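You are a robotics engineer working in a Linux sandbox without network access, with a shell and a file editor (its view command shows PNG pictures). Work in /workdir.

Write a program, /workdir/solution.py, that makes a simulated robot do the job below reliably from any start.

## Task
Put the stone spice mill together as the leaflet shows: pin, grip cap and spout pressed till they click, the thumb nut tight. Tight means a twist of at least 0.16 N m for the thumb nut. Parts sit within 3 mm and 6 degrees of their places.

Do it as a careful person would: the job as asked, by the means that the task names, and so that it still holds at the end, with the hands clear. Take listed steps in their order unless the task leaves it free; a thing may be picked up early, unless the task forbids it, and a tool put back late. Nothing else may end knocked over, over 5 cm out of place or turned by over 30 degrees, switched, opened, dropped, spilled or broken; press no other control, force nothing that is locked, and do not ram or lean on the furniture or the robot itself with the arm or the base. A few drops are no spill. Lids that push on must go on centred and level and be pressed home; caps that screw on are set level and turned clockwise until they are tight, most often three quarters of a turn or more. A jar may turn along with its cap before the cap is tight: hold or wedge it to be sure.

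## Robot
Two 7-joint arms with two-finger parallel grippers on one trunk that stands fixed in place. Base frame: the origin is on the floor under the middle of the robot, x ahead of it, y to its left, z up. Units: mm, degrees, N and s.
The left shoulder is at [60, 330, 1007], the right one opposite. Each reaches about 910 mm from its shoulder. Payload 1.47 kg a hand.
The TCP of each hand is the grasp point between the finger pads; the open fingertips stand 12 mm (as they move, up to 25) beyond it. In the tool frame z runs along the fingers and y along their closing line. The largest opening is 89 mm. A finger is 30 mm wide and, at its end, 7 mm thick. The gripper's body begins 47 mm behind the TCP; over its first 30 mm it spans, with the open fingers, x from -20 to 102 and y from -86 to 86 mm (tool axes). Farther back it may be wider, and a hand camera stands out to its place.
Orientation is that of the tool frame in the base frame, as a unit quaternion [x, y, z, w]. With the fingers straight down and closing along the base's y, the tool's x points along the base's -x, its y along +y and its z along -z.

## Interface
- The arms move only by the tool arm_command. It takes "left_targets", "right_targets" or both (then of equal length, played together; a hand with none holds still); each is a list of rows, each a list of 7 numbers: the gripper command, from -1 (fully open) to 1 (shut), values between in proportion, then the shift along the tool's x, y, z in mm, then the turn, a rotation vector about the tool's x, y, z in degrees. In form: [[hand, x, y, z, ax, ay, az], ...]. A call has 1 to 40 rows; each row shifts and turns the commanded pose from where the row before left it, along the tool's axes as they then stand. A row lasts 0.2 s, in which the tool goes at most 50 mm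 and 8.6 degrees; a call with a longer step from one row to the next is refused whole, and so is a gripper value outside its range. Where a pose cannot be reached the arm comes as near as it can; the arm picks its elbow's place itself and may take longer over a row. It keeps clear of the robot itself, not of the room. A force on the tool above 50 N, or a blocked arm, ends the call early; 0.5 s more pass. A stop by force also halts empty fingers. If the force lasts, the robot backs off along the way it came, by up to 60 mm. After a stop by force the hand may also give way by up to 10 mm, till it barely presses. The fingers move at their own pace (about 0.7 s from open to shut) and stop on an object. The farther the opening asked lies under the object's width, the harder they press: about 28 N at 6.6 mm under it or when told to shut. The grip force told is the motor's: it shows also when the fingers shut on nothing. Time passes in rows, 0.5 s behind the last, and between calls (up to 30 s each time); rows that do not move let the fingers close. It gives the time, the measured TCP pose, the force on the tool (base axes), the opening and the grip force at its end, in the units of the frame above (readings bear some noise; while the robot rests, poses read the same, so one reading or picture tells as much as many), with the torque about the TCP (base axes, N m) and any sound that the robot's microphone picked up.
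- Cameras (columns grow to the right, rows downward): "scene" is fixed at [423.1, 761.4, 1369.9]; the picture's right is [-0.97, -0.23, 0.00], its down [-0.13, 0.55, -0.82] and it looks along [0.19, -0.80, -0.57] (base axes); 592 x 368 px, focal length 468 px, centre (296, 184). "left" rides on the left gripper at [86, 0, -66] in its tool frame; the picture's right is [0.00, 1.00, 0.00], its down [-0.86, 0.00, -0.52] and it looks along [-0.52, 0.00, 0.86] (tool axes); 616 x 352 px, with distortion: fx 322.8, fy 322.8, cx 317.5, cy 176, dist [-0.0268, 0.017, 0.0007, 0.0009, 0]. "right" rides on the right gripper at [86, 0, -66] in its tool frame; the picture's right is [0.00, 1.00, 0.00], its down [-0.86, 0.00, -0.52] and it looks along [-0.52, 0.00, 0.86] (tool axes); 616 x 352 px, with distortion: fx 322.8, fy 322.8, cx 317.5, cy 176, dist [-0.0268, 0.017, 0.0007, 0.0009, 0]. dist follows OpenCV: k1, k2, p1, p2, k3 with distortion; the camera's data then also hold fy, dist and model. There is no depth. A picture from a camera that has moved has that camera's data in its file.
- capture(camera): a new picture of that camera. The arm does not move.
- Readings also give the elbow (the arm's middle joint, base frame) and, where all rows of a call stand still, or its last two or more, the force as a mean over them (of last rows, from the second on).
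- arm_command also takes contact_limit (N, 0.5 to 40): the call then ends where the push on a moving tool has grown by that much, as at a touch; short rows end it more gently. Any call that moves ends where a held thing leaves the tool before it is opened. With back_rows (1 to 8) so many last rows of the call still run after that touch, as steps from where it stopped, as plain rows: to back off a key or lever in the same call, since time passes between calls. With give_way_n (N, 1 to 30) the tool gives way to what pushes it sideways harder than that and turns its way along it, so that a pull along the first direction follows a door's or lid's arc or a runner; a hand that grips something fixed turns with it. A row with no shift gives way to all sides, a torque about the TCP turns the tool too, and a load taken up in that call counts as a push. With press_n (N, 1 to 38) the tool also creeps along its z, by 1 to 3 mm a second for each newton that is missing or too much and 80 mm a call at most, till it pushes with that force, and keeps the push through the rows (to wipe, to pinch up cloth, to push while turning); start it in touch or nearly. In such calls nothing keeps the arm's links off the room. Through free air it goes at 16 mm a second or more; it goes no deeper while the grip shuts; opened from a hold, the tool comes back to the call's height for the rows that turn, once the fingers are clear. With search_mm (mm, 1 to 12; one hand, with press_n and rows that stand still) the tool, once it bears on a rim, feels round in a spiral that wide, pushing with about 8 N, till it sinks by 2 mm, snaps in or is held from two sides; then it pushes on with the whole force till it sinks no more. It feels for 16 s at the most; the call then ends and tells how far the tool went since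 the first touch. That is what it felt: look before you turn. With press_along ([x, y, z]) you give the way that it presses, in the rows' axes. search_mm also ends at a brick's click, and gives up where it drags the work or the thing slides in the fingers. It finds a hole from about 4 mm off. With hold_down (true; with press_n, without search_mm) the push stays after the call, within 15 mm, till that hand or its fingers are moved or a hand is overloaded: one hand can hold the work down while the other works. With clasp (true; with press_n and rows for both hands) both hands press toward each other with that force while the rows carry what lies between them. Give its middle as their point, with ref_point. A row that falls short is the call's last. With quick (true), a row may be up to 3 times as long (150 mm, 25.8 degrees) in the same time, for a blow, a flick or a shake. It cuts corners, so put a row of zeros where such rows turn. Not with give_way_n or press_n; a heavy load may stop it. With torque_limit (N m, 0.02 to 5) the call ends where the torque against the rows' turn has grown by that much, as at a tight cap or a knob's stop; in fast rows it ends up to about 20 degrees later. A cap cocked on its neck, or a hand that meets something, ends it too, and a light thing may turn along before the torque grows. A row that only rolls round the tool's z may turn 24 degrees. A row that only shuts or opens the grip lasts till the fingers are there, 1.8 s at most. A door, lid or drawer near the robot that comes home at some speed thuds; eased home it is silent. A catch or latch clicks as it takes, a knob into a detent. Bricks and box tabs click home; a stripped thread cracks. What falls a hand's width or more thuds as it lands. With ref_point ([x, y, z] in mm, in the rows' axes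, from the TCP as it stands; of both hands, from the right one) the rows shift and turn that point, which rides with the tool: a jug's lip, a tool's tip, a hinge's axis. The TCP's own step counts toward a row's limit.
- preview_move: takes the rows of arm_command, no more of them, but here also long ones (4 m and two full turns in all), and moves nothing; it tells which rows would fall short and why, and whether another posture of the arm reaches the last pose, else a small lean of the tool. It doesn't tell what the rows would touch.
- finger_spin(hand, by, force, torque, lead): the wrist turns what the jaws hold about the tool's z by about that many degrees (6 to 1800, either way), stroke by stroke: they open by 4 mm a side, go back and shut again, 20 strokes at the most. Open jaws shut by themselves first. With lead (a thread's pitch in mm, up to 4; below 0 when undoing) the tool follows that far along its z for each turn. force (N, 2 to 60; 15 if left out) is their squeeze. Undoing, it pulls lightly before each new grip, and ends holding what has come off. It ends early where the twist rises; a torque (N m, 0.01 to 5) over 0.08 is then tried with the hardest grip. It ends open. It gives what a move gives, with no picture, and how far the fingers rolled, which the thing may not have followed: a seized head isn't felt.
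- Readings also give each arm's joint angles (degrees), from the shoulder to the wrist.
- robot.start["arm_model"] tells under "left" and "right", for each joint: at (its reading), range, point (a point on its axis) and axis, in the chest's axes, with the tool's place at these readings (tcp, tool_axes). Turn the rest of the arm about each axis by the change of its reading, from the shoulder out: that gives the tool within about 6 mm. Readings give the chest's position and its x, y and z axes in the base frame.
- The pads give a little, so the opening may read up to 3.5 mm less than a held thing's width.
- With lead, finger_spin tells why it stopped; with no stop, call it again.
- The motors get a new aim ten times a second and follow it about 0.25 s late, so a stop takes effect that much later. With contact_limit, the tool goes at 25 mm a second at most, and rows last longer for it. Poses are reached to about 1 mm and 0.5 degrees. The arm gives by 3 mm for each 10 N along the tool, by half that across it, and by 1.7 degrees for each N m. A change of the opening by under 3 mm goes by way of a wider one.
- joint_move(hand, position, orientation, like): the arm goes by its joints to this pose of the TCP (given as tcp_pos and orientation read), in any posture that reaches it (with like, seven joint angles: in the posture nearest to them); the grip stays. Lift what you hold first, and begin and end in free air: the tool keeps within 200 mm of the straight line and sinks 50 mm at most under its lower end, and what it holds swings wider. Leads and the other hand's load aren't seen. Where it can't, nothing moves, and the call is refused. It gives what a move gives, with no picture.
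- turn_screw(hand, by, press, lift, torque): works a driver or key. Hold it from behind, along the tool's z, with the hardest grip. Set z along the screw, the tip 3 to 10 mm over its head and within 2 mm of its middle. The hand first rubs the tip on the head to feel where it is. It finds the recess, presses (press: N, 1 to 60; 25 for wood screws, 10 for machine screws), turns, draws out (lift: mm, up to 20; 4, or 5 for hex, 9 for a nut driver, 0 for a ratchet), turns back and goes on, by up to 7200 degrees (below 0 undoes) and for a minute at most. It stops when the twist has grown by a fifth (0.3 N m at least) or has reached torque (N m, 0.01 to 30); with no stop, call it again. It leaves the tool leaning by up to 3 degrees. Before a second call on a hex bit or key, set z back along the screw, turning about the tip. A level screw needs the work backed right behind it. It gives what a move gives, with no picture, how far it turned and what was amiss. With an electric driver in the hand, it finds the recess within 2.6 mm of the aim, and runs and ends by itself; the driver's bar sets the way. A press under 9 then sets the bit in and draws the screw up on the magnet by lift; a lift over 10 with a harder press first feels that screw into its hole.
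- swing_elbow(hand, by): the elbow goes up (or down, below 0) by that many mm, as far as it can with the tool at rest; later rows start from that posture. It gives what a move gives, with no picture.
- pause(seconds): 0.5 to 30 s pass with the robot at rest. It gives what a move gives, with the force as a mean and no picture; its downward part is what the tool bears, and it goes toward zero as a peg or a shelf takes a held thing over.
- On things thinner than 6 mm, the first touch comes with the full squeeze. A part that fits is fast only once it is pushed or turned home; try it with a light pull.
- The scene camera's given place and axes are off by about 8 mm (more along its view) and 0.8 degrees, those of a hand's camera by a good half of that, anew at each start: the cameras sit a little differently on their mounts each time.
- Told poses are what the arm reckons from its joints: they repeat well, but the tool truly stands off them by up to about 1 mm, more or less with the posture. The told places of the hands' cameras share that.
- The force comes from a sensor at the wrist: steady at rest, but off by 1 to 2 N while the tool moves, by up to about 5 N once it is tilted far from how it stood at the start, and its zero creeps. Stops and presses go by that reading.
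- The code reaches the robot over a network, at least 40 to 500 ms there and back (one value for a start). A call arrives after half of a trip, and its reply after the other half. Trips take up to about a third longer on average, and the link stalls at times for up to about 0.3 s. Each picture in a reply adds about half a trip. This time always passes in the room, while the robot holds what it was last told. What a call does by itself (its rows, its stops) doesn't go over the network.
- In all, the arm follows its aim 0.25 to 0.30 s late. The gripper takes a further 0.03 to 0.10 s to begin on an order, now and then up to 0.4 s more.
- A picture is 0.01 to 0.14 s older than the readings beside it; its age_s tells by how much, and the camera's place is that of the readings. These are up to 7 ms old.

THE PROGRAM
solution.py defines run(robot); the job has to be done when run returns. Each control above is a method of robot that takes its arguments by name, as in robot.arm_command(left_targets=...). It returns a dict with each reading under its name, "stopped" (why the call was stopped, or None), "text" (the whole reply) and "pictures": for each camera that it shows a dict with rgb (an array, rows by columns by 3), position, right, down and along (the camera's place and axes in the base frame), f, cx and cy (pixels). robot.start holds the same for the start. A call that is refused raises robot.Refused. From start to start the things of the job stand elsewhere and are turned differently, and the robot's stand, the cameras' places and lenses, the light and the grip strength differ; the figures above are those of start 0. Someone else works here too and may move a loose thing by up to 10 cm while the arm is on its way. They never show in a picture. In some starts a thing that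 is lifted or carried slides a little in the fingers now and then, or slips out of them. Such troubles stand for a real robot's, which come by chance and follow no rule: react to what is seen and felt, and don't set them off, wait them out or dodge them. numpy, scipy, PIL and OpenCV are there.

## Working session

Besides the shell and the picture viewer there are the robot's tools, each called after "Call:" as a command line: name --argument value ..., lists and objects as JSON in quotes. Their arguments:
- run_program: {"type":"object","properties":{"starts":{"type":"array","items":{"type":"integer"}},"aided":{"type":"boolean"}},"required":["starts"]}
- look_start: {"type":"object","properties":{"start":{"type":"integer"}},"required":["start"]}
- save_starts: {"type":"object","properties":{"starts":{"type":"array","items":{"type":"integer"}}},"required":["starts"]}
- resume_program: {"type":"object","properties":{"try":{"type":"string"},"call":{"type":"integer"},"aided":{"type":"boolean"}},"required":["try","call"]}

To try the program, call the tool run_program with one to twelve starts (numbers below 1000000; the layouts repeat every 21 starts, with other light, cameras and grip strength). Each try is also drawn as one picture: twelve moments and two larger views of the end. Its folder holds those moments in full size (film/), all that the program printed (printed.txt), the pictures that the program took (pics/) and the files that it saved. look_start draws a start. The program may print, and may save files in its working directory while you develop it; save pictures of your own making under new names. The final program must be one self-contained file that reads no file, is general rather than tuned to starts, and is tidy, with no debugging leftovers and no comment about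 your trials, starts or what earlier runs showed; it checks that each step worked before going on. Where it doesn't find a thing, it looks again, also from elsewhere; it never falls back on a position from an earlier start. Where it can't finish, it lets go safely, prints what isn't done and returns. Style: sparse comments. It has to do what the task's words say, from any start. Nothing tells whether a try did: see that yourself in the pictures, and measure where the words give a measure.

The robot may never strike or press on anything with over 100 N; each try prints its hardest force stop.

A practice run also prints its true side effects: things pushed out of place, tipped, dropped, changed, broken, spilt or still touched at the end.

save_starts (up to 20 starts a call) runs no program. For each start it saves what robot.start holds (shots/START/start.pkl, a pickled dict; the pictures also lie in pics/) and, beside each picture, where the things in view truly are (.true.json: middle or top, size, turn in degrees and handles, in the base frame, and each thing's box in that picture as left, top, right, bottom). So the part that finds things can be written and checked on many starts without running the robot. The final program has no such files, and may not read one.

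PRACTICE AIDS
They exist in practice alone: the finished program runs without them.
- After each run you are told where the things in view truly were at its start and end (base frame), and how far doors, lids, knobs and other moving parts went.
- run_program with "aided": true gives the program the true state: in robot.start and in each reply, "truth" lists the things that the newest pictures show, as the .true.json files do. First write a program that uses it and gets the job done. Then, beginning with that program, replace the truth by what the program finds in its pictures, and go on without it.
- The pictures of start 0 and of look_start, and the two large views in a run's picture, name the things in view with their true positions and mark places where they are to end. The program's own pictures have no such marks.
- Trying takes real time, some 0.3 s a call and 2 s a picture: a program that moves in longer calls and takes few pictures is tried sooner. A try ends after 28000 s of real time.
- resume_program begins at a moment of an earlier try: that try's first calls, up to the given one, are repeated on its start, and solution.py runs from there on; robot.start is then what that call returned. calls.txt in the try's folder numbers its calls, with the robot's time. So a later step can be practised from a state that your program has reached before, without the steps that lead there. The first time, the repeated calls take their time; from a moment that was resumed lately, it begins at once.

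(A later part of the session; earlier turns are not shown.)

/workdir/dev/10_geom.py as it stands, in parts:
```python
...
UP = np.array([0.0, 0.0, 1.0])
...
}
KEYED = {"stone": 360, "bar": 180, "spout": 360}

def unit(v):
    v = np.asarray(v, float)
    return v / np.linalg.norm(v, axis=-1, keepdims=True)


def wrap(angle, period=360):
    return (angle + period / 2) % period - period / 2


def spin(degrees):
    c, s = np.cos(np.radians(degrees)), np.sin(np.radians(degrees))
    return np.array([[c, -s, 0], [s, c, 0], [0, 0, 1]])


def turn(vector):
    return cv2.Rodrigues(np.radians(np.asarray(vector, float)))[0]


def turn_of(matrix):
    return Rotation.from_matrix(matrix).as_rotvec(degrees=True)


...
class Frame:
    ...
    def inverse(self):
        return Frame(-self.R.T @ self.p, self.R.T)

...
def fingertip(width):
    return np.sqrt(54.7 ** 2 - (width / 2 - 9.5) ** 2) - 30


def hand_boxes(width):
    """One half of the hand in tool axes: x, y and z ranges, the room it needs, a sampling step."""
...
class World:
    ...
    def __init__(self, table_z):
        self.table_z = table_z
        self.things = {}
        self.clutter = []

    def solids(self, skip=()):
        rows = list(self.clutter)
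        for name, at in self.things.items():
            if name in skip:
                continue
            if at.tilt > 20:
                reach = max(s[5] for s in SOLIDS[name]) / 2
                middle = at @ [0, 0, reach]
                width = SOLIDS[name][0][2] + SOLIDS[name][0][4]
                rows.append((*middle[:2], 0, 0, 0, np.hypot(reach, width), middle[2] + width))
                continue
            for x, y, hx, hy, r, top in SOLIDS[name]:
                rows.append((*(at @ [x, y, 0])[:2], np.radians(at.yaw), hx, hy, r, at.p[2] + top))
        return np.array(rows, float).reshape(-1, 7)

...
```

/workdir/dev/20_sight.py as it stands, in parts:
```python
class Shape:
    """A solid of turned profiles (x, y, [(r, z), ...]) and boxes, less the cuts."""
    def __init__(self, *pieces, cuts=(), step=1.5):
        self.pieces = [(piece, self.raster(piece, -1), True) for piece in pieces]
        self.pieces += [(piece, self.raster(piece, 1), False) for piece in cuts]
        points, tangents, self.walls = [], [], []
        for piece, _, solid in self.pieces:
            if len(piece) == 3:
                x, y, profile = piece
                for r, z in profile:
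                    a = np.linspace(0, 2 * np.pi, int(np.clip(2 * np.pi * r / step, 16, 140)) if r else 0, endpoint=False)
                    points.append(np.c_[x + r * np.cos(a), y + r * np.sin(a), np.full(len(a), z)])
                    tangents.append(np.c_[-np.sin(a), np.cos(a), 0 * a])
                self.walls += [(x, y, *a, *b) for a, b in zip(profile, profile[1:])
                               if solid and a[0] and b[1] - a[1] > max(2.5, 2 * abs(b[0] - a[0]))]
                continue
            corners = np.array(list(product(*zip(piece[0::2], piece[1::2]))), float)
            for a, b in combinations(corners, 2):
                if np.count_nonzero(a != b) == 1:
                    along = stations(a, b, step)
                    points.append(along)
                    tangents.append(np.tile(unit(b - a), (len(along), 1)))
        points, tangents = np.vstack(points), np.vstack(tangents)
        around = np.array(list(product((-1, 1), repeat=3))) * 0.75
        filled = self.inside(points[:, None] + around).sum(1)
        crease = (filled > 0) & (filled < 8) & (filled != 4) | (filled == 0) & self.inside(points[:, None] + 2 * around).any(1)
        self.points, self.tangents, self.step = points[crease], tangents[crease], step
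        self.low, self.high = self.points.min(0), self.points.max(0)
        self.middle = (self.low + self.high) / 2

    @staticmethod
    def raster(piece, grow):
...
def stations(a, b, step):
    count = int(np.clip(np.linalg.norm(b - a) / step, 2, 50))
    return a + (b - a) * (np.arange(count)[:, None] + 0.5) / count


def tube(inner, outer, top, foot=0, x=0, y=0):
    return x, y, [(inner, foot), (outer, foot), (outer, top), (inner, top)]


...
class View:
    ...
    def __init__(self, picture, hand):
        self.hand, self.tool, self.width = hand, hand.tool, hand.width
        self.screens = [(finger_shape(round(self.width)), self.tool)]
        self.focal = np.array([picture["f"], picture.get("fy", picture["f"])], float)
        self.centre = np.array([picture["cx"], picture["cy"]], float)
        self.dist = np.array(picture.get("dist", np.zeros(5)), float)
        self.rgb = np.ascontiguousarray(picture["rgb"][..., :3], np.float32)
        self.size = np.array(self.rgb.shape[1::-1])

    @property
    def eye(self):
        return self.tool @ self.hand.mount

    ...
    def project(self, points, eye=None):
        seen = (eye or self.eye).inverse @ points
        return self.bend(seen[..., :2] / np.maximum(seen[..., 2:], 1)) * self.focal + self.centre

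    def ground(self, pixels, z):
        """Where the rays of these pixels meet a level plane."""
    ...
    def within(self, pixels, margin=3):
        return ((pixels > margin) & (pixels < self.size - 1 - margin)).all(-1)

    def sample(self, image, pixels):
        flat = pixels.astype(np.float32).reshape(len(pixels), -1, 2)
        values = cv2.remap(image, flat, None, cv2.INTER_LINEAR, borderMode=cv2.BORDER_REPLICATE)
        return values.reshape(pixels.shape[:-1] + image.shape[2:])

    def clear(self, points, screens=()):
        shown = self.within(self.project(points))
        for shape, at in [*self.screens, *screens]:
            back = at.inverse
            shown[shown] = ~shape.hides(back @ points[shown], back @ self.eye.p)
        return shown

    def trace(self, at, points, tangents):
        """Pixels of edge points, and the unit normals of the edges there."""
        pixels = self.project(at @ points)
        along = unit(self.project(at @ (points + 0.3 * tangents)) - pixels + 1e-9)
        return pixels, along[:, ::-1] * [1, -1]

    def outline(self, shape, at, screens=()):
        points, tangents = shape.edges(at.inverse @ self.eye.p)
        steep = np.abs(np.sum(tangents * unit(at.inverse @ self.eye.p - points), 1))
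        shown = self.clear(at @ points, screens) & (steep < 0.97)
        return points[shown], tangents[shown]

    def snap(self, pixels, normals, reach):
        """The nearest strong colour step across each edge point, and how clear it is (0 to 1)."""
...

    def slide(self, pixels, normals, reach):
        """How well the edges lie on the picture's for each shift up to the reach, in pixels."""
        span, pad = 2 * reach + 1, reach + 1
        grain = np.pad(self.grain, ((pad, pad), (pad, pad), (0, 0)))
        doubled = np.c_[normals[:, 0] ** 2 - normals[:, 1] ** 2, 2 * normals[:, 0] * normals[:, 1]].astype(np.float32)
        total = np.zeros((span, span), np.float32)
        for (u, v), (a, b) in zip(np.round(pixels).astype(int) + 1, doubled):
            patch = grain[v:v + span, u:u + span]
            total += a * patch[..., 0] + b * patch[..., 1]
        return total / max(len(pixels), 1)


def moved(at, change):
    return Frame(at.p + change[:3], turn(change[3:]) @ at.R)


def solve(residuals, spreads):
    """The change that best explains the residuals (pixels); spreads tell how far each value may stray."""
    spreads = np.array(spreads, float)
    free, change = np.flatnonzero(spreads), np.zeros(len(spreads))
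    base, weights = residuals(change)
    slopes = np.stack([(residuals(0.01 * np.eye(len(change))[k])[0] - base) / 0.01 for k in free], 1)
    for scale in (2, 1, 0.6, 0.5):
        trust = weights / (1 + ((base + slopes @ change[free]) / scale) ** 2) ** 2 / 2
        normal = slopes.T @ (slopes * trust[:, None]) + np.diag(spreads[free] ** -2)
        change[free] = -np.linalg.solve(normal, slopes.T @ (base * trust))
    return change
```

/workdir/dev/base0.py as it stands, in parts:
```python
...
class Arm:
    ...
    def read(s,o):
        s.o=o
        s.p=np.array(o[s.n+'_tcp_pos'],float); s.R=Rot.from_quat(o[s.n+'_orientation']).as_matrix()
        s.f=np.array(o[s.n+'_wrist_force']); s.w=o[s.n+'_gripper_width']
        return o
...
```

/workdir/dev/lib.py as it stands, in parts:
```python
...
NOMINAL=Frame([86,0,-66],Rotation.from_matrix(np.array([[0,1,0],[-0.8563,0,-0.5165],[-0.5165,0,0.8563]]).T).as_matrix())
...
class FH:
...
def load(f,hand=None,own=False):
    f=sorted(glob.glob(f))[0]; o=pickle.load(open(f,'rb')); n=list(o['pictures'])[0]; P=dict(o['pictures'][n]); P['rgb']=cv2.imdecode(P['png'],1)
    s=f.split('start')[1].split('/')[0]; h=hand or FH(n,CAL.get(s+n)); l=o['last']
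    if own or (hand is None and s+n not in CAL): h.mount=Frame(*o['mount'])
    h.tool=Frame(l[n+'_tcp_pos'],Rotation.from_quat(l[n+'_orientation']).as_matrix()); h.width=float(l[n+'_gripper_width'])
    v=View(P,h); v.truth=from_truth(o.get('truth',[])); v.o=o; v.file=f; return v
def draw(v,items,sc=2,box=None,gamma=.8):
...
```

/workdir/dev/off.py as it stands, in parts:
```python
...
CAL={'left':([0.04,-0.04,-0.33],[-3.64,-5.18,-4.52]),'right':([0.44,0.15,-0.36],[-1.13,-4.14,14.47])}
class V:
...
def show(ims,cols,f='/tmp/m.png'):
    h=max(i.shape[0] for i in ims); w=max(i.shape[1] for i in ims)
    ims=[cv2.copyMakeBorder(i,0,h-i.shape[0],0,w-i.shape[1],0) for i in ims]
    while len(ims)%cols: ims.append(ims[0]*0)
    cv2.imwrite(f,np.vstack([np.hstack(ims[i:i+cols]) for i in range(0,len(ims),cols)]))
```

```bash
cd /workdir/dev; cat > t6.py <<'E'
from lib import *
from collections import defaultdict
PTS={'base':[(0,30,104),(30,0,104),(0,-30,104)],'stone':[(0,35,27),(40,20,27)],'spacer':[(8,0,16),(0,8,16),(-8,0,16)],'nut':[(5,0,18),(-5,0,18)],'bar':[(18,0,20),(-18,0,20)],'grip':[(8,0,55),(-8,0,55)],'cap':[(0,0,19)],'cup':[(0,0,5)],'sieve':[(26.5,0,21),(0,26.5,21),(-26.5,0,21)],'spout':[(5,0,3)],'leather':[(9,0,5),(-9,0,5)],'steel':[(9.5,0,4),(-9.5,0,4)],'rest':[(25,0,6),(-35,0,6),(-85,10,26)],'board':[(150,70,18),(150,-70,18),(110,60,18)]}
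acc=defaultdict(list); tabs=[]
for d in sorted(glob.glob('../runs/011_start*')):
  for n in ('left','right'):
    for f in sorted(glob.glob(f'{d}/*{n}_survey*.pkl')+glob.glob(f'{d}/*{n}_mill[035].pkl')):
        v=load(f); T=v.truth
        if 'base' not in T: continue
        scr=[(SHAPES[k],t) for k,t in T.items() if k in SHAPES]; soft=cv2.GaussianBlur(v.rgb,(0,0),.8); lg=np.log(soft+8)
        # table: ring of points around the things
        P=np.vstack([t.p*[1,1,0]+[0,0,730.5]+40*np.c_[np.cos(a),np.sin(a),0*a] for k,t in T.items() if k in('spacer','nut','cap','grip','bar','spout') for a in [np.arange(8)*.785]]or[np.zeros((0,3))])
        P=P[v.clear(P,scr)] if len(P) else P
        if len(P)<6: continue
        c=v.sample(lg,v.project(P)); tb=np.median(c,0); tabs.append([tb[0]-tb[1],tb[1]-tb[2],np.exp(tb[1])])
        acc['table']+=list(c-tb)
        for k,pts in PTS.items():
            kk='base' if k=='board' else k
            if kk in T:
                P=T[kk]@(np.array(pts,float)+[0,0,1]); P=P[v.clear(P,scr)]
                if len(P): acc[k]+=list(v.sample(lg if k not in('base','stone') else cv2.GaussianBlur(lg,(0,0),3),v.project(P))-tb)
q=lambda x:np.percentile(x,[2,15,50,85,98])
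tabs=np.array(tabs); print('table abs rg',q(tabs[:,0]),'gb',q(tabs[:,1]),'g',q(tabs[:,2]))
for k,c in acc.items():
    c=np.array(c); rg,gb=c[:,0]-c[:,1],c[:,1]-c[:,2]; print(f'{k:8}{len(c):5} rg',q(rg),'gb',q(gb),'lum',q(c[:,1]),'hue',q(np.degrees(np.arctan2(gb,rg))).round())
E
time python3 t6.py
```

```text
table abs rg [-0.17 -0.14 -0.09 -0.05  0.01] gb [-0.14 -0.1  -0.04 -0.02  0.01] g [100.66 110.01 126.5  144.03 163.57]
table    3534 rg [-0.04 -0.02  0.    0.03  0.18] gb [-0.03 -0.01  0.    0.02  0.17] lum [-0.49 -0.14  0.    0.09  0.23] hue [-175. -148.    4.   77.  174.]
spacer    254 rg [0.07 0.21 0.31 0.37 0.45] gb [0.06 0.35 0.6  0.76 1.  ] lum [-1.07 -0.36 -0.1   0.17  0.42] hue [41. 56. 62. 65. 74.]
nut       132 rg [0.07 0.21 0.38 0.43 0.45] gb [0.38 0.67 0.94 0.99 1.02] lum [-0.44 -0.16  0.15  0.43  0.62] hue [65. 66. 68. 71. 82.]
bar       141 rg [0.35 0.37 0.4  0.43 0.45] gb [0.44 0.49 0.55 0.58 0.62] lum [-0.16 -0.09 -0.    0.07  0.17] hue [49. 52. 54. 55. 57.]
grip      149 rg [0.16 0.3  0.35 0.39 0.43] gb [0.12 0.34 0.45 0.52 0.57] lum [-0.24 -0.1   0.03  0.13  0.21] hue [43. 49. 52. 54. 56.]
cap        78 rg [0.62 0.83 1.08 1.22 1.31] gb [0.14 0.16 0.18 0.23 0.25] lum [-1.14 -0.95 -0.76 -0.44 -0.13] hue [ 8.  9. 10. 12. 15.]
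board     302 rg [0.35 0.4  0.52 0.58 0.64] gb [0.21 0.24 0.34 0.41 0.5 ] lum [-0.93 -0.74 -0.53 -0.26 -0.  ] hue [27. 30. 33. 36. 40.]
base      280 rg [0.15 0.18 0.19 0.21 0.23] gb [0.12 0.14 0.15 0.16 0.17] lum [-0.31 -0.15 -0.05  0.05  0.14] hue [33. 36. 38. 41. 44.]
stone     126 rg [0.14 0.17 0.18 0.2  0.22] gb [0.11 0.13 0.14 0.15 0.16] lum [-0.39 -0.26 -0.16 -0.03  0.09] hue [31. 34. 37. 40. 43.]
sieve     203 rg [0.11 0.18 0.3  0.37 0.44] gb [0.12 0.27 0.56 0.78 0.92] lum [-0.47 -0.3  -0.04  0.26  0.57] hue [46. 53. 62. 67. 73.]
spout      68 rg [0.07 0.19 0.4  0.45 0.5 ] gb [0.26 0.65 0.98 1.03 1.11] lum [-0.56 -0.18  0.12  0.6   0.78] hue [61. 66. 68. 74. 82.]
leather    92 rg [0.57 0.68 0.72 0.76 0.79] gb [0.23 0.25 0.29 0.35 0.43] lum [-1.05 -0.92 -0.81 -0.66 -0.4 ] hue [17. 19. 22. 27. 37.]
steel     107 rg [0.05 0.14 0.2  0.24 0.3 ] gb [0.04 0.11 0.15 0.2  0.28] lum [-0.22 -0.09  0.08  0.5   0.81] hue [28. 35. 39. 42. 49.]
rest      100 rg [0.24 0.35 0.39 0.41 0.43] gb [0.42 0.45 0.51 0.54 0.57] lum [-0.41 -0.15  0.    0.13  0.35] hue [50. 51. 53. 54. 62.]
cup        55 rg [0.05 0.15 0.19 0.22 0.24] gb [0.04 0.11 0.15 0.17 0.18] lum [-0.36 -0.17  0.03  0.48  0.64] hue [28. 35. 37. 40. 69.]
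real	0m2.116s
user	0m2.213s
sys	0m0.060s
```

```bash
cd /workdir/dev; cat > 22_shapes.py <<'E'


TRAY = [(0, 0, [(0, 80), (85.8, 80), (85.8, 100), (82.6, 100), (82.6, 82), (0, 82)]),
        (0, 0, [(5.4, 82), (61.8, 82), (61.8, 101.6), (59.5, 103.6), (5.4, 103.6)])]
SHAPES = {
    "tray": Shape(*TRAY, step=5),
    "base": Shape(*TRAY, (-89.7, 159.6, -89.6, 89.6, 0, 16.5), tube(0, 60, 80, 16.5), tube(27.2, 30.4, 22.5, 16.5, 118),
                  tube(0, 2.2, 91, 82, 75.7, 9), tube(0, 2.2, 91, 82, 75.7, -9),
                  cuts=[(79.5, 90, -21, 21, 82, 110)], step=3),
    "leaflet": Shape((-210, 210, 0, 324, -2, 0), step=8),
    "rest": Shape((-95, 95, -20, 20, 0, 6), (-95, -55, -20, 20, 0, 26), (-11, 1, -20, 20, 0, 13), (54, 66, -20, 20, 0, 13),
                  cuts=[tube(0, 5.5, 26, 5, -75)], step=3),
    "pin": Shape((0, 0, [(0, 0), (5, 0), (5, 62), (4, 62), (4, 75.5), (0, 76)])),
    "spacer": Shape(tube(5.9, 9.7, 15.7)),
    "stone": Shape((0, 0, [(19.9, 0), (59.8, 0), (59.8, 24), (58, 26.4), (19.9, 26.4)]), tube(0, 3.9, 96.5, 26, 0, -45),
                   cuts=[(-31.5, 31.5, -7.8, 7.8, 16, 30)], step=2),
    "bar": Shape((-29.9, 29.9, -7.2, 7.2, 0, 19.8), cuts=[tube(0, 5.5, 19.8)]),
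    "steel": Shape(tube(6.2, 12.9, 3.7)),
    "nut": Shape((0, 0, [(4, 0), (9, 0), (9, 6.5), (13.4, 6.5), (13.4, 16.8), (0, 19), (0, 12), (4, 12)])),
    "leather": Shape(tube(4.8, 12.9, 4.7)),
    "grip": Shape((0, 0, [(5.6, 0), (10, 0), (10.9, 2), (10.9, 53), (10, 55), (5.6, 55)])),
    "cap": Shape((0, 0, [(4.3, 0), (10.8, 0), (10.9, 13.5), (6, 18.7), (0, 18.7), (0, 12), (4.3, 12)])),
    "cup": Shape((0, 0, [(0, 0), (25.7, 0), (25.9, 35.8), (23.8, 35.8), (23.8, 2.8), (0, 2.8)]), step=2),
    "sieve": Shape((0, 0, [(0, 0), (23, 0), (23, 6.6), (27.8, 6.6), (27.8, 20.7), (25.1, 20.7), (25.1, 8.8), (19.5, 8.8),
                           (19.5, 3.2), (0, 3.2)]), step=2),
    "spout": Shape((-24.5, 24.5, -19, 19, 0, 2.7), (-24.5, 24.5, 15.7, 19, 0, 18), (-24.5, 24.5, -19, -15.7, 0, 18),
                   cuts=[tube(0, 3.2, 2.7, 0, -15.7, 9), tube(0, 3.2, 2.7, 0, -15.7, -9)]),
}

# Colours as they differ from the table's: ranges of hue and of chroma.
BRASS, WOOD, GREY = (59, 120, 0.25, 9), (45, 59, 0.36, 9), (10, 70, 0.12, 0.37)
TONES = {
    "tray": BRASS, "base": BRASS, "leaflet": GREY, "rest": WOOD, "pin": GREY, "spacer": BRASS, "stone": GREY, "bar": WOOD,
    "steel": GREY, "nut": BRASS, "leather": (13, 32, 0.5, 9), "grip": WOOD, "cap": (-15, 17, 0.5, 9), "cup": GREY,
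    "sieve": BRASS, "spout": BRASS, "table": (-999, 999, -1, 0.11),
}
E
cat > t7.py <<'E'
from lib import *
ims=[]
for f in ['../runs/011_start1/*left_survey2.pkl','../runs/011_start15/*right_survey1.pkl','../runs/011_start1/*right_survey2.pkl','../runs/011_start12/*right_mill0.pkl']:
    v=load(f); print(v.truth.get('leaflet') and (v.truth['leaflet'].p,v.truth['leaflet'].yaw))
    it=[]
    if 'leaflet' in v.truth: it=[(SHAPES['leaflet'],v.truth['leaflet']@Frame([0,-96,1.5],turn([54.5,0,0])))]
    ims.append(draw(v,it,1))
show(ims,2)
E
python3 t7.py
```

```text
(array([944., -43., 730.]), np.float64(-90.0))
(array([ 788., -118.,  730.]), np.float64(-135.0))
(array([944., -43., 730.]), np.float64(-90.0))
(array([928.,  48., 730.]), np.float64(-89.0))
```

View /tmp/m.png

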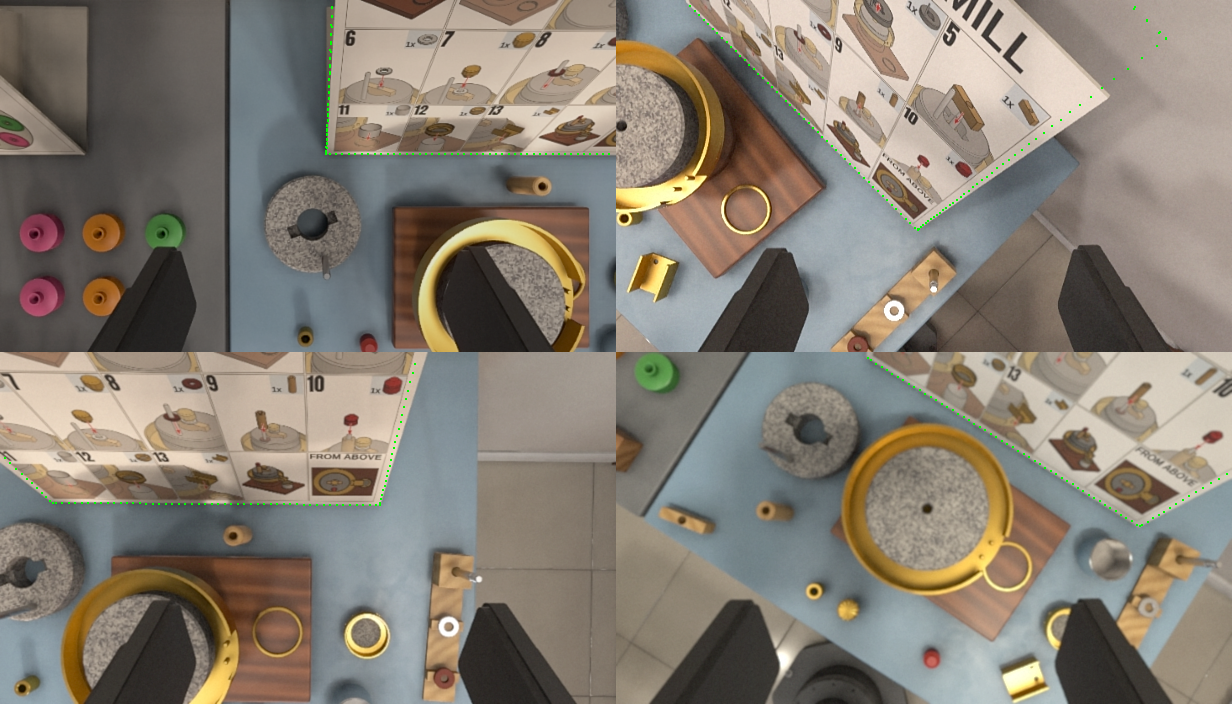

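```bash
cd /workdir/dev; python3 - <<'E'
s=open('22_shapes.py').read()
s=s.replace('"leaflet": Shape((-210, 210, 0, 324, -2, 0), step=8),','"leaflet": Shape((-210, 210, 0, 305, -2, 0), step=8),')
open('22_shapes.py','w').write(s)
s=open('20_sight.py').read()
a=s.index('def moved(at, change)'); b=s.index('def solve(')
s=s[:a].rstrip()+'''

    def tone(self, name):
        """Per pixel, how much the colour is that of the named thing (0 to 1)."""
        low, high, dull, vivid = key = TONES[name]
        if key not in self.tones:
            red, green = np.moveaxis(self.tint - self.hand.table_tint, -1, 0)
            hue, chroma = np.degrees(np.arctan2(green, red)), np.hypot(red, green)
            fit = np.minimum(np.minimum(hue - low, high - hue) / 5, np.minimum(chroma - dull, vivid - chroma) / 0.06)
            self.tones[key] = (np.clip(fit + 0.5, 0, 1) * ~self.fingers).astype(np.float32)
        return self.tones[key]

    @cached_property
    def tint(self):
        return -np.diff(np.log(cv2.GaussianBlur(self.rgb, (0, 0), 0.8) + 8), axis=-1)

    @cached_property
    def fingers(self):
        boxes = [np.array(list(product(*zip(b[0:6:2], b[1:6:2])))) for b in hand_boxes(self.width)[:4]]
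        return self.cover([self.tool @ (box * [1, side, 1]) for box in boxes for side in (1, -1)], 2)

    def cover(self, bodies, grow=0):
        """The pixels that these convex bodies, each a set of points, take up."""
        mask, back = np.zeros(self.size[::-1], np.uint8), self.eye.inverse
        for points in bodies:
            points = points[(back @ points)[:, 2] > 15]
            if len(points) > 2:
                cv2.fillConvexPoly(mask, cv2.convexHull(np.round(8 * self.project(points)).astype(np.int32)), 1, shift=3)
        return swell(mask, grow)


def swell(mask, by):
    disc = cv2.getStructuringElement(cv2.MORPH_ELLIPSE, (2 * abs(by) + 1,) * 2)
    return (cv2.dilate if by > 0 else cv2.erode)(mask.astype(np.uint8), disc) > 0


def moved(at, change, pivot=None):
    pivot = pivot or Frame(at.p)
    return pivot @ Frame(change[:3], turn(change[3:])) @ pivot.inverse @ at


'''+s[b:]
s=s.replace("        self.size = np.array(self.rgb.shape[1::-1])\n","        self.size, self.tones = np.array(self.rgb.shape[1::-1]), {}\n")
s=s.replace('''        self.middle = (self.low + self.high) / 2
''','''        self.middle = (self.low + self.high) / 2
        self.bodies = [body for body, (_, _, solid) in zip(bodies, self.pieces) if solid]
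''')
s=s.replace('''        points, tangents, self.walls = [], [], []
        for piece, _, solid in self.pieces:
            if len(piece) == 3:
''','''        points, tangents, bodies, self.walls = [], [], [], []
        for piece, _, solid in self.pieces:
            if len(piece) == 3:
''')
s=s.replace('''                self.walls += [''','''                bodies.append(np.vstack(points[-len(profile):]))
                self.walls += [''')
s=s.replace('''            for a, b in combinations(corners, 2):''','''            bodies.append(np.vstack([stations(a, b, 20) for a, b in combinations(corners, 2)] + [corners]))
            for a, b in combinations(corners, 2):''')
a=s.index('    def slide('); b=s.index('    def tone(')
s=s[:a]+'''    def slide(self, pixels, normals, reach):
        """How well the edges lie on the picture's for each shift up to the reach, in pixels."""
        span, total = 2 * reach + 1, np.zeros((2 * reach + 1,) * 2, np.float32)
        corners = np.round(pixels).astype(int) - reach
        low = corners.min(0)
        along, across = np.moveaxis(window(self.grain, low, corners.max(0) + span), -1, 0).copy()
        for (u, v), (x, y) in zip(corners - low, normals.tolist()):
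            total += (x * x - y * y) * along[v:v + span, u:u + span] + 2 * x * y * across[v:v + span, u:u + span]
        return total / len(pixels)

'''+s[b:]
s=s.replace('''def swell(mask, by):''','''def window(image, low, high):
    """A part of an image, filled with zeros beyond its border."""
    part = np.zeros((*(high - low)[::-1], *image.shape[2:]), np.float32)
    a, b = np.maximum(low, 0), np.minimum(high, image.shape[1::-1])
    if (b > a).all():
        part[a[1] - low[1]:b[1] - low[1], a[0] - low[0]:b[0] - low[0]] = image[a[1]:b[1], a[0]:b[0]]
    return part


def swell(mask, by):''')
open('20_sight.py','w').write(s)
E
cat > 24_scene.py <<'E'


def matches(views, name, at, reach, screens):
    """For each view: the thing's visible edge points, their normals, where the picture has them, and how clearly."""
    found = []
    for view in views:
        points, tangents = view.outline(SHAPES[name], at, screens)
        if len(points) > 5:
            pixels, normals = view.trace(at, points, tangents)
            found.append((view, points, normals, *view.snap(pixels, normals, reach)))
    return found


def misfit(found, at, mount=None):
    errors = [np.sum((view.project(at @ points, mount and view.tool @ mount) - pixels) * normals, 1)
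              for view, points, normals, pixels, _ in found]
    return np.concatenate(errors), np.concatenate([clear * np.where(points[:, 2] == 0, 0.35, 1) for _, points, _, _, clear in found])


def refine(views, name, at, spreads, screens=(), pivot=None):
    for reach in (3, 2, 1.5):
        found = matches(views, name, at, reach, screens)
        if found:
            at = moved(at, solve(lambda change: misfit(found, moved(at, change, pivot)), spreads), pivot)
    return at


def judge(views, name, at, screens=()):
    """How surely the pictures show the thing there (0 to 1), and the share of it that they can show."""
    total = weight = best = 0
    for view, points, normals, pixels, clear in matches(views, name, at, 2, screens):
        error = np.sum((view.project(at @ points) - pixels) * normals, 1)
        edges = np.mean(np.minimum(2 * clear, 1) * np.exp(-(error / 1.1) ** 2))
        share = len(points) / len(SHAPES[name].edges(at.inverse @ view.eye.p)[0])
        body = view.cover([at @ b for b in SHAPES[name].bodies])
        free = ~view.fingers & ~view.cover([place @ b for shape, place in screens for b in shape.bodies])
        inner, outer = swell(body, -1) & ~view.fingers, swell(body, 5) & ~swell(body, 2) & free
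        if (inner & free).sum() > 0.3 * inner.sum():
            inner &= free
        tone = view.tone(name)
        colour = min(1, tone[inner].sum() / (inner.sum() + 1) / FILLS.get(name, 0.7)) * (1 - tone[outer].sum() / (outer.sum() + 5))
        total, weight, best = total + share ** 2 * edges * colour, weight + share ** 2, max(best, share)
    return total / (weight + 0.05), best


def scan(view, name, at, reach, screens=(), tone=None):
    """The best fit of the thing shifted level by up to the reach in pixels: its score and its frame."""
    shape = SHAPES[name]
    points, tangents = view.outline(shape, at, screens) if tone is None else shape.edges(at.inverse @ view.eye.p)
    if len(points) < 8:
        return 0, at
    every = len(points) // 90 + 1
    score = view.slide(*view.trace(at, points[::every], tangents[::every]), reach)
    if tone is not None:
        bodies = [view.project(at @ body) for body in shape.bodies]
        low, high = np.floor(np.vstack(bodies).min(0)).astype(int) - 6, np.ceil(np.vstack(bodies).max(0)).astype(int) + 7
        if (high - low).max() > 700:
            return 0, at
        mask = np.zeros((high - low)[::-1], np.uint8)
        for body in bodies:
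            cv2.fillConvexPoly(mask, cv2.convexHull(np.round(body - low).astype(np.int32)), 1)
        area = window(tone, low - reach, high + reach)
        inner, outer = (cv2.matchTemplate(area, m.astype(np.float32) / m.sum(), cv2.TM_CCORR)
                        for m in (mask, swell(mask, 5) & ~swell(mask, 2)))
        score = (np.maximum(score, 0) + 0.1) * np.minimum(1, inner / FILLS.get(name, 0.7)) * (1 - outer)
    shift = np.array(np.unravel_index(score.argmax(), score.shape))[::-1] - reach
    middle = np.mean(at @ points, 0)
    return score.max(), at + (view.ground(view.project(middle) + shift, middle[2]) - middle)


def seeds_of(mask, cell):
    """Pixels spread over a mask, one for each of its patches that is about a cell wide."""
    v, u = np.nonzero(swell(swell(mask, -1), 1))
    pixels, seeds = np.c_[u, v].astype(float), []
    while len(pixels):
        middle = pixels[0]
        for _ in range(2):
            middle = pixels[np.abs(pixels - middle).max(1) <= cell].mean(0)
        near = np.abs(pixels - middle).max(1) <= cell
        if near.sum() > 12:
            seeds.append(middle)
        near[0] = True
        pixels = pixels[~near]
    return seeds


def postures(name, fallen):
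    """The ways in which a part can come to rest."""
    if not fallen:
        return [spin(yaw) for yaw in range(0, KEYED.get(name, 1), 10)]
    return [spin(yaw) @ turn(tip) for tip, period in FALLS.get(name, ()) for yaw in range(0, period, 12)]


def posed(name, R, middle, floor):
    shape = SHAPES[name]
    return Frame([*(middle - R @ shape.middle)[:2], floor - (shape.points @ R[2]).min()], R)


class Scene(World):
    """Finds the things in the pictures of the hands' cameras."""

    def screens(self, *skip):
        return [(SHAPES[name], at) for name, at in self.things.items() if name not in skip]

    def spreads(self, name, at, height=0):
        return [3, 3, height, 0, 0, 3 if name in KEYED or at.tilt > 20 else 0]

    def track(self, view, name, at, within=8, swing=0, height=0):
        """The thing's frame as the picture shows it near the expected one, and how sure that is."""
        screens = self.screens(name)
        reach = int(within * view.focal[0] / np.linalg.norm(at @ SHAPES[name].middle - view.eye.p)) + 1
        tries = [moved(at, [0, 0, 0, 0, 0, angle]) for angle in np.arange(-swing, swing + 1, 3)]
        _, found = max((scan(view, name, guess, reach, screens) for guess in tries), key=lambda fit: fit[0])
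        found = refine([view], name, found, self.spreads(name, at, height), screens)
        return found, judge([view], name, found, screens)[0]

    def candidates(self, views, name, turns, floors=None, anywhere=False):
        """Places where the thing may be, with how sure each is, the surest first."""
        shape, screens, rough = SHAPES[name], self.screens(name), []
        size = np.linalg.norm(shape.high - shape.low) / 2
        for view, floor in product(views, floors or [self.table_z]):
            taken = view.cover([at @ b for s, at in screens for b in s.bodies if (at @ b)[:, 2].max() > floor + 3], 1)
            tone = view.tone(name) * ~taken
            cell = int(np.clip(0.8 * size * view.focal[0] / (view.eye.p[2] - floor), 14, 70))
            for seed in seeds_of(tone > 0.5, cell):
                middle = view.ground(seed, floor + shape.middle[2])
                if np.linalg.norm(middle - view.eye.p) < 750 and (anywhere or self.inset(middle) > -15):
                    rough.append(max((scan(view, name, posed(name, R, middle, floor), cell + 4, tone=tone) for R in turns),
                                     key=lambda fit: fit[0]))
        fits = []
        for score, at in sorted(rough, key=lambda fit: -fit[0])[:10]:
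            if score > 0.08 and not any(np.linalg.norm(at.p - other.p) < 3 and np.allclose(at.R, other.R, atol=0.15) for _, other in fits):
                at = refine(views, name, at, self.spreads(name, at), screens)
                fits.append((judge(views, name, at, screens)[0], at))
        return sorted(fits, key=lambda fit: -fit[0])

    def find_mill(self, views):
        floors = [self.table_z] if self.corners is not None else list(self.table_z + np.arange(-60, 61, 15))
        for view in views:
            for _, at in self.candidates([view], "tray", [np.eye(3)], floors, anywhere=True)[:2]:
                at = refine([view], "tray", at, [3, 3, 8 * (len(floors) > 1), 0, 0, 0], self.screens("base"))
                _, at = max((scan(view, "base", Frame(at.p, spin(yaw)), 2) for yaw in range(0, 360, 3)), key=lambda fit: fit[0])
                at = refine([view], "base", at, [2, 2, 3 * (len(floors) > 1), 0, 0, 2])
                yield judge(views, "base", at, self.screens("base"))[0], at

    def find_table(self, views):
        """The table's corners: the rectangle round all that has its colour and hangs together with the mill."""
        centre, offsets = self.things["base"].p, np.arange(-700, 701, 4.0)
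        grid = np.stack(np.meshgrid(centre[0] + offsets, centre[1] + offsets, self.table_z), -1)[:, :, 0]
        votes = np.zeros(grid.shape[:2])
        for view in views:
            pixels = view.project(grid)
            votes += view.sample(view.tone("table"), pixels) * view.within(pixels)
        near = np.linalg.norm(grid - centre, axis=-1) < 170
        _, labels = cv2.connectedComponents((swell(swell(votes > 0.7, -2), 2) | near).astype(np.uint8))
        mine = (labels == labels[near][0]) & (votes > 0.7)
        self.corners = cv2.boxPoints(cv2.minAreaRect(grid[mine][:, :2].astype(np.float32))).astype(float)

    def find_leaflet(self, views):
        fits, mill = [], self.things["base"].p
        for a, b in zip(self.corners, np.roll(self.corners, 1, 0)):
            back = unit(np.append((a + b) / 2 - self.corners.mean(0), 0))
            if back @ unit(mill * [1, 1, 0]) < 0.4:
                continue
            yaw = np.degrees(np.arctan2(back[1], back[0])) - 90
            for view, angle in product(views, range(-9, 10, 3)):
                at = Frame(mill + 150 * back + 1.5 * UP, spin(yaw + angle) @ turn([60, 0, 0]))
                if view.within(view.project(at @ SHAPES["leaflet"].points[:, :3])).mean() > 0.25:
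                    fits.append(scan(view, "leaflet", at, 90, tone=view.tone("leaflet")))
        screens, best = self.screens(), (0, None)
        for _, at in sorted(fits, key=lambda fit: -fit[0])[:6]:
            for _ in range(3):
                _, at = max((scan(view, "leaflet", at, 15, screens) for view in views), key=lambda fit: fit[0])
                at = refine(views, "leaflet", at, [5, 5, 0, 0, 0, 3], screens)
            best = max(best, (judge(views, "leaflet", at, screens)[0], at), key=lambda fit: fit[0])
        return best


def finger_edges(view):
    lines = FINGER_LINES if view.width > 20 else FINGER_LINES[:3]
    points = np.vstack([stations(np.array(a), np.array(b), 1.2) for a, b in lines]) + [0, view.width / 2, fingertip(view.width)]
    tangents = np.vstack([np.tile(unit(np.subtract(b, a)), (len(stations(np.array(a), np.array(b), 1.2)), 1)) for a, b in lines])
    points, tangents = (np.vstack([half, half * [1, -1, 1]]) for half in (points, tangents))
    pixels, normals = view.trace(view.tool, points, tangents)
    shown = view.within(pixels)
    return points[shown], pixels[shown], normals[shown]


def calibrate(hand, finger_views, mill_views=(), mill=None):
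    """Fits the camera's mount to the fingers' outlines, and also to the mill once that is found."""
    if mill is None:
        fits = []
        for depth in np.arange(-27, 27.1, 1.5):
            hand.mount = MOUNT @ Frame([0, 0, depth])
            score = sum(view.slide(*finger_edges(view)[1:], 45) for view in finger_views)
            fits.append((score.max(), depth, *np.unravel_index(score.argmax(), score.shape)))
        _, depth, row, column = max(fits)
        scale = ((MOUNT.inverse @ [8, 0, 15])[2] - depth) / finger_views[0].focal[0]
        hand.mount = MOUNT @ Frame([(45 - column) * scale, (45 - row) * scale, depth])
    for reach in (5, 3, 2, 2) if mill is None else (4, 3, 2, 2):
        found = matches(mill_views, "base", mill, reach, ())
        fingers = [(view, points, normals, *view.snap(pixels, normals, reach))
                   for view in finger_views for points, pixels, normals in [finger_edges(view)]]

        def residuals(change):
            mount = hand.mount @ Frame(change[:3], turn(change[3:6]))
            parts = [misfit([match], match[0].tool, mount) for match in fingers]
            if found:
                errors, weights = misfit(found, moved(mill, change[6:]), mount)
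                parts.append((errors, 0.3 * weights))
            return [np.concatenate(column) for column in zip(*parts)]

        change = solve(residuals, [9, 9, 9, 0.3, 0.3, 0.3] + ([3, 3, 3, 0, 0, 2] if found else [0] * 6))
        hand.mount = hand.mount @ Frame(change[:3], turn(change[3:6]))
        mill = mill and moved(mill, change[6:])
    return mill


def table_tint(views, table_z):
    """The table's colour in this camera: the bluest that covers much of the ground ahead."""
    grid = np.stack(np.meshgrid(np.arange(400, 950, 6.0), np.arange(-350, 350, 6.0), table_z), -1).reshape(-1, 3)
    tints = []
    for view in views:
        pixels = view.project(grid)
        u, v = pixels[view.within(pixels)].astype(int).T
        tints.append(view.tint[v, u][view.rgb[v, u, 1] > 60])
    tints = np.vstack(tints)
    warmth = tints.sum(1)
    return np.median(tints[warmth < np.percentile(warmth, 4) + 0.16], 0)
E
cat >> 22_shapes.py <<'E'
FILLS = {"tray": 0.35, "base": 0.15, "leaflet": 0.5, "pin": 0.4, "spacer": 0.5, "steel": 0.45, "leather": 0.6, "cup": 0.45, "sieve": 0.5}

# How a dropped part can lie: the turn that tips it, and the angle after which it looks the same.
ON_SIDE, UPSIDE_DOWN = (0, 90, 0), (180, 0, 0)
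FALLS = {
    "pin": [(ON_SIDE, 360)], "spacer": [(ON_SIDE, 180)], "grip": [(ON_SIDE, 180)], "bar": [((90, 0, 0), 180)],
    "spout": [((90, 0, 0), 360), ((-90, 0, 0), 360), (UPSIDE_DOWN, 360)],
    **{name: [(ON_SIDE, 360), (UPSIDE_DOWN, 1)] for name in ("nut", "cap", "cup", "sieve")},
}

# Straight stretches of a finger's outline, from its pad's face and its tip.
FINGER_LINES = [
    ((15.6, 2, -1.4), (15.6, 6, -1.4)), ((15.76, 6.95, -5), (15.76, 6.95, -14)), ((7.7, 13.92, -10), (7.7, 13.92, -24)),
    ((-10, 0, -0.6), (10, 0, -0.6)), ((-14.8, 0.06, -5), (-14.8, 0.06, -22)),
]
MOUNT = Frame([86, 0, -66], turn([0, -31.1, 0]) @ spin(90))
E
python3 - <<'E'
s=open('/workdir/dev/10_geom.py').read()
s=s.replace('KEYED = {"stone": 360, "bar": 180, "spout": 360}','KEYED = {"base": 360, "rest": 360, "stone": 360, "bar": 180, "spout": 360}')
s=s.replace('''        self.clutter = []
''','''        self.corners = None

    def inset(self, p):
        """How far a place lies inside the table's edge."""
        return cv2.pointPolygonTest(self.corners.astype(np.float32), (float(p[0]), float(p[1])), True)
''').replace("rows = list(self.clutter)","rows = []")
open('/workdir/dev/10_geom.py','w').write(s)
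E
cat > t8.py <<'E'
from lib import *
assert np.allclose(MOUNT.R,NOMINAL.R,atol=2e-3)
for s in sys.argv[1:]:
    d=f'../runs/011_start{s}'; t0=time.time(); W=Scene(730); V=[]; T={}; HV={}
    for n in ('left','right'):
        h=FH(n); sv=[load(f,h) for f in sorted(glob.glob(f'{d}/*{n}_survey*.pkl'))]; fv=[load(f,h) for f in sorted(glob.glob(f'{d}/*{n}_fing*.pkl'))]+sv[1:2]
        calibrate(h,fv); h.table_tint=table_tint(sv,730); V+=sv; HV[n]=(h,sv,fv)
        for v in sv: T.update(v.truth)
    t1=time.time()
    q,b=max(W.find_mill([V[1],V[4]]),key=lambda f:f[0]); out=f'{s}: cal {t1-t0:.1f}s mill q{q:.2f} {b.p-T["base"].p} {wrap(b.yaw-T["base"].yaw):.1f} {time.time()-t1:.1f}s'
    for n,(h,sv,fv) in HV.items():
        b2=calibrate(h,fv,sv,b); ref=FH(n,CAL[s+n]).mount; out+=f' |{n[0]} {b2.p-T["base"].p} rot{turn_of((ref.inverse@h.mount).R)} e{h.mount@(ref.inverse@[10,0,70])-[10,0,70]}'
    W.things['base']=b2; W.table_z=b2.p[2]; W.find_table(V); t1=time.time(); q,l=W.find_leaflet(V)
    print(out); tl=T['leaflet']@Frame([0,-96,1.5]); print('   table',W.corners.round().astype(int).tolist(),'leaflet',round(q,2),l.p-tl.p,round(wrap(l.yaw-tl.yaw),1),f'{time.time()-t1:.1f}s',flush=True)
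    W.things['leaflet']=l
    pickle.dump(({k:(f.p,f.R) for k,f in W.things.items()},W.corners,W.table_z,{n:(h.mount.p,h.mount.R,h.table_tint) for n,(h,_,_) in HV.items()}),open(f'/tmp/sv{s}.pkl','wb'))
E
python3 t8.py 0 1 3 4 5 8 > /tmp/a.txt 2>&1 & python3 t8.py 9 10 12 13 15 19 > /tmp/b.txt 2>&1; wait; cat /tmp/a.txt /tmp/b.txt
```

```text
Traceback (most recent call last):
  File "/workdir/dev/t8.py", line 10, in <module>
    q,b=max(W.find_mill([V[1],V[4]]),key=lambda f:f[0]); out=f'{s}: cal {t1-t0:.1f}s mill q{q:.2f} {b.p-T["base"].p} {wrap(b.yaw-T["base"].yaw):.1f} {time.time()-t1:.1f}s'
        ~~~^^^^^^^^^^^^^^^^^^^^^^^^^^^^^^^^^^^^^^^^^^^^
  File "/workdir/dev/24_scene.py", line 140, in find_mill
    for _, at in self.candidates([view], "tray", [np.eye(3)], floors, anywhere=True)[:2]:
                 ~~~~~~~~~~~~~~~^^^^^^^^^^^^^^^^^^^^^^^^^^^^^^^^^^^^^^^^^^^^^^^^^^^^
  File "/workdir/dev/24_scene.py", line 128, in candidates
    rough.append(max((scan(view, name, posed(name, R, middle, floor), cell + 4, tone=tone) for R in turns),
                 ~~~^^^^^^^^^^^^^^^^^^^^^^^^^^^^^^^^^^^^^^^^^^^^^^^^^^^^^^^^^^^^^^^^^^^^^^^^^^^^^^^^^^^^^^^
  File "/workdir/dev/24_scene.py", line 128, in <genexpr>
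    rough.append(max((scan(view, name, posed(name, R, middle, floor), cell + 4, tone=tone) for R in turns),
                      ~~~~^^^^^^^^^^^^^^^^^^^^^^^^^^^^^^^^^^^^^^^^^^^^^^^^^^^^^^^^^^^^^^^^
  File "/workdir/dev/24_scene.py", line 63, in scan
    inner, outer = (cv2.matchTemplate(area, m.astype(np.float32) / m.sum(), cv2.TM_CCORR)
    ^^^^^^^^^^^^
  File "/workdir/dev/24_scene.py", line 63, in <genexpr>
    inner, outer = (cv2.matchTemplate(area, m.astype(np.float32) / m.sum(), cv2.TM_CCORR)
                    ~~~~~~~~~~~~~~~~~^^^^^^^^^^^^^^^^^^^^^^^^^^^^^^^^^^^^^^^^^^^^^^^^^^^^
cv2.error: OpenCV(4.12.0) /io/opencv/modules/imgproc/src/templmatch.cpp:1168: error: (-215:Assertion failed) (depth == CV_8U || depth == CV_32F) && type == _templ.type() && _img.dims() <= 2 in function 'matchTemplate'

Traceback (most recent call last):
  File "/workdir/dev/t8.py", line 10, in <module>
    q,b=max(W.find_mill([V[1],V[4]]),key=lambda f:f[0]); out=f'{s}: cal {t1-t0:.1f}s mill q{q:.2f} {b.p-T["base"].p} {wrap(b.yaw-T["base"].yaw):.1f} {time.time()-t1:.1f}s'
        ~~~^^^^^^^^^^^^^^^^^^^^^^^^^^^^^^^^^^^^^^^^^^^^
  File "/workdir/dev/24_scene.py", line 140, in find_mill
    for _, at in self.candidates([view], "tray", [np.eye(3)], floors, anywhere=True)[:2]:
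                 ~~~~~~~~~~~~~~~^^^^^^^^^^^^^^^^^^^^^^^^^^^^^^^^^^^^^^^^^^^^^^^^^^^^
  File "/workdir/dev/24_scene.py", line 128, in candidates
    rough.append(max((scan(view, name, posed(name, R, middle, floor), cell + 4, tone=tone) for R in turns),
                 ~~~^^^^^^^^^^^^^^^^^^^^^^^^^^^^^^^^^^^^^^^^^^^^^^^^^^^^^^^^^^^^^^^^^^^^^^^^^^^^^^^^^^^^^^^
  File "/workdir/dev/24_scene.py", line 128, in <genexpr>
    rough.append(max((scan(view, name, posed(name, R, middle, floor), cell + 4, tone=tone) for R in turns),
                      ~~~~^^^^^^^^^^^^^^^^^^^^^^^^^^^^^^^^^^^^^^^^^^^^^^^^^^^^^^^^^^^^^^^^
  File "/workdir/dev/24_scene.py", line 63, in scan
    inner, outer = (cv2.matchTemplate(area, m.astype(np.float32) / m.sum(), cv2.TM_CCORR)
    ^^^^^^^^^^^^
  File "/workdir/dev/24_scene.py", line 63, in <genexpr>
    inner, outer = (cv2.matchTemplate(area, m.astype(np.float32) / m.sum(), cv2.TM_CCORR)
                    ~~~~~~~~~~~~~~~~~^^^^^^^^^^^^^^^^^^^^^^^^^^^^^^^^^^^^^^^^^^^^^^^^^^^^
cv2.error: OpenCV(4.12.0) /io/opencv/modules/imgproc/src/templmatch.cpp:1168: error: (-215:Assertion failed) (depth == CV_8U || depth == CV_32F) && type == _templ.type() && _img.dims() <= 2 in function 'matchTemplate'
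```

```bash
cd /workdir/dev; sed -i 's|m.astype(np.float32) / m.sum(), cv2.TM_CCORR|(m / m.sum()).astype(np.float32), cv2.TM_CCORR|' 24_scene.py; export OMP_NUM_THREADS=1 OPENBLAS_NUM_THREADS=1; python3 t8.py 0 1 3 4 5 8 > /tmp/a.txt 2>&1 & python3 t8.py 9 10 12 13 15 19 > /tmp/b.txt 2>&1; wait; cat /tmp/a.txt /tmp/b.txt | tail -40 | cut -c1-260
```

```text
0: cal 0.5s mill q0.29 [ -3.04  -0.09 -17.64] -0.6 13.6s |l [ -2.66  -0.76 -18.34] rot[-0.08  0.01  0.04] e[-0.09  0.05  0.  ] |r [ -2.17  -0.4  -15.26] rot[-0.27 -0.1   0.02] e[-0.27 -0.06 -0.06]
   table [[484, -281], [1052, -281], [1052, 403], [484, 403]] leaflet 0.32 [  0.54   4.28 -15.26] -0.7 0.6s
1: cal 0.5s mill q0.23 [  7.99 -14.03 -18.27] 0.3 14.0s |l [  7.54 -12.52 -15.54] rot[ 0.16  0.03 -0.08] e[ 0.19 -0.06  0.1 ] |r [  7.27 -13.9  -18.48] rot[-0.03 -0.1  -0.12] e[-0.04 -0.17  0.12]
   table [[485, 298], [485, -386], [1053, -386], [1053, 298]] leaflet 0.27 [  4.5   -1.02 -18.48] -1.6 0.5s
3: cal 0.4s mill q0.36 [  5.02  -2.57 -10.71] -0.1 13.3s |l [ 3.88 -1.05 -8.35] rot[ 0.09 -0.1   0.09] e[ 0.14  0.02 -0.04] |r [ 4.31 -3.02 -9.19] rot[-0.18 -0.03  0.06] e[-0.21  0.02  0.  ]
   table [[319, -12], [723, -416], [1207, 68], [803, 472]] leaflet 0.1 [ 16.04 -18.69  -9.19] -7.7 0.7s
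4: cal 0.4s mill q0.27 [  4.05  -3.07 -15.75] 4.5 12.6s |l [  1.56  -1.92 -12.05] rot[-0.41  0.1   0.09] e[-0.37  0.13  0.12] |r [  3.95  -2.12 -17.47] rot[ 0.03 -0.24  0.08] e[ 0.02 -0.09 -0.17]
   table [[483, -333], [1055, -333], [1055, 351], [483, 351]] leaflet 0.16 [ 37.06  -1.06 -17.47] -2.7 0.5s
5: cal 0.4s mill q0.35 [  4.75  -0.72 -14.23] 0.9 12.2s |l [  3.25  -0.27 -11.48] rot[-0.26  0.04 -0.04] e[-0.3  -0.02 -0.2 ] |r [  3.81  -0.07 -13.52] rot[-0.15 -0.09 -0.01] e[-0.14 -0.08  0.05]
   table [[485, -279], [1053, -279], [1053, 401], [485, 401]] leaflet 0.22 [  3.45  44.29 -13.52] -1.5 0.4s
8: cal 0.4s mill q0.30 [ -2.12  12.68 -13.86] -3.4 12.1s |l [ -2.13  10.8  -14.12] rot[-0.03  0.06 -0.02] e[-0.03  0.02 -0.11] |r [-0.78  8.11 -8.64] rot[-0.11 -0.14 -0.07] e[-0.12 -0.16  0.03]
   table [[488, -330], [1048, -330], [1048, 346], [488, 346]] leaflet 0.19 [-36.99   3.82  -8.64] -0.2 0.6s
9: cal 0.5s mill q0.32 [ -1.09  -0.26 -16.9 ] 5.8 13.8s |l [ -0.9   -0.16 -16.45] rot[-0.12  0.17  0.33] e[ 0.04 -0.62 -0.16] |r [ -2.7    1.29 -17.16] rot[ 0.04 -0.06 -0.07] e[ 0.09 -0.08 -0.03]
   table [[486, 403], [486, -281], [1054, -281], [1054, 403]] leaflet 0.23 [  6.09   1.98 -17.16] 1.3 0.5s
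10: cal 0.5s mill q0.30 [  3.19   8.23 -12.96] -0.3 13.5s |l [  2.53   6.66 -12.28] rot[-0.14 -0.05  0.06] e[-0.27 -0.    0.3 ] |r [-0.34  2.21 -3.65] rot[-0.26 -0.16 -0.17] e[-0.38 -0.27  0.3 ]
   table [[490, 344], [490, -328], [1050, -328], [1050, 344]] leaflet 0.54 [ 0.63  0.13 -3.65] -0.2 0.5s
12: cal 0.5s mill q0.32 [  1.44   0.92 -17.96] 2.0 13.3s |l [  1.09   1.11 -18.68] rot[ 0.16 -0.1  -0.14] e[ 0.12 -0.22  0.12] |r [  1.57   1.06 -17.32] rot[ 0.18 -0.18  0.07] e[ 0.23 -0.05  0.2 ]
   table [[485, -280], [1046, -284], [1050, 404], [489, 407]] leaflet 0.27 [  6.19   3.48 -17.32] 1.1 0.5s
13: cal 0.4s mill q0.27 [  2.71   6.78 -16.55] -0.4 12.5s |l [  1.32   5.78 -14.98] rot[-0.51  0.14  0.02] e[-0.72  0.12 -0.07] |r [  0.98   4.79 -12.27] rot[ 0.33 -0.21 -0.02] e[ 0.42 -0.17 -0.15]
   table [[484, -281], [1052, -281], [1052, 399], [484, 399]] leaflet 0.19 [  7.75   1.01 -12.27] 1.7 0.5s
15: cal 0.4s mill q0.31 [  1.15  -0.79 -19.53] 89.8 12.1s |l [  0.05   0.55 -16.97] rot[ 0.07 -0.03  0.03] e[ 0.13  0.01 -0.16] |r [ -0.2   -1.16 -19.58] rot[-0.05 -0.16 -0.07] e[-0.09 -0.18 -0.21]
   table [[225, -13], [647, -435], [1151, 69], [729, 491]] leaflet 0.12 [  5.67   1.04 -19.58] 0.6 1.1s
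19: cal 0.4s mill q0.23 [  3.94  11.73 -13.76] 179.7 12.0s |l [  2.35  11.07 -13.67] rot[ 0.39  0.02 -0.07] e[ 0.4  -0.06 -1.01] |r [ 1.89  7.95 -8.81] rot[-0.27 -0.08 -0.1 ] e[-0.36 -0.15  0.  ]
   table [[490, -328], [1046, -328], [1046, 348], [490, 348]] leaflet 0.54 [ 1.84  0.71 -8.81] -0.6 0.5s
```

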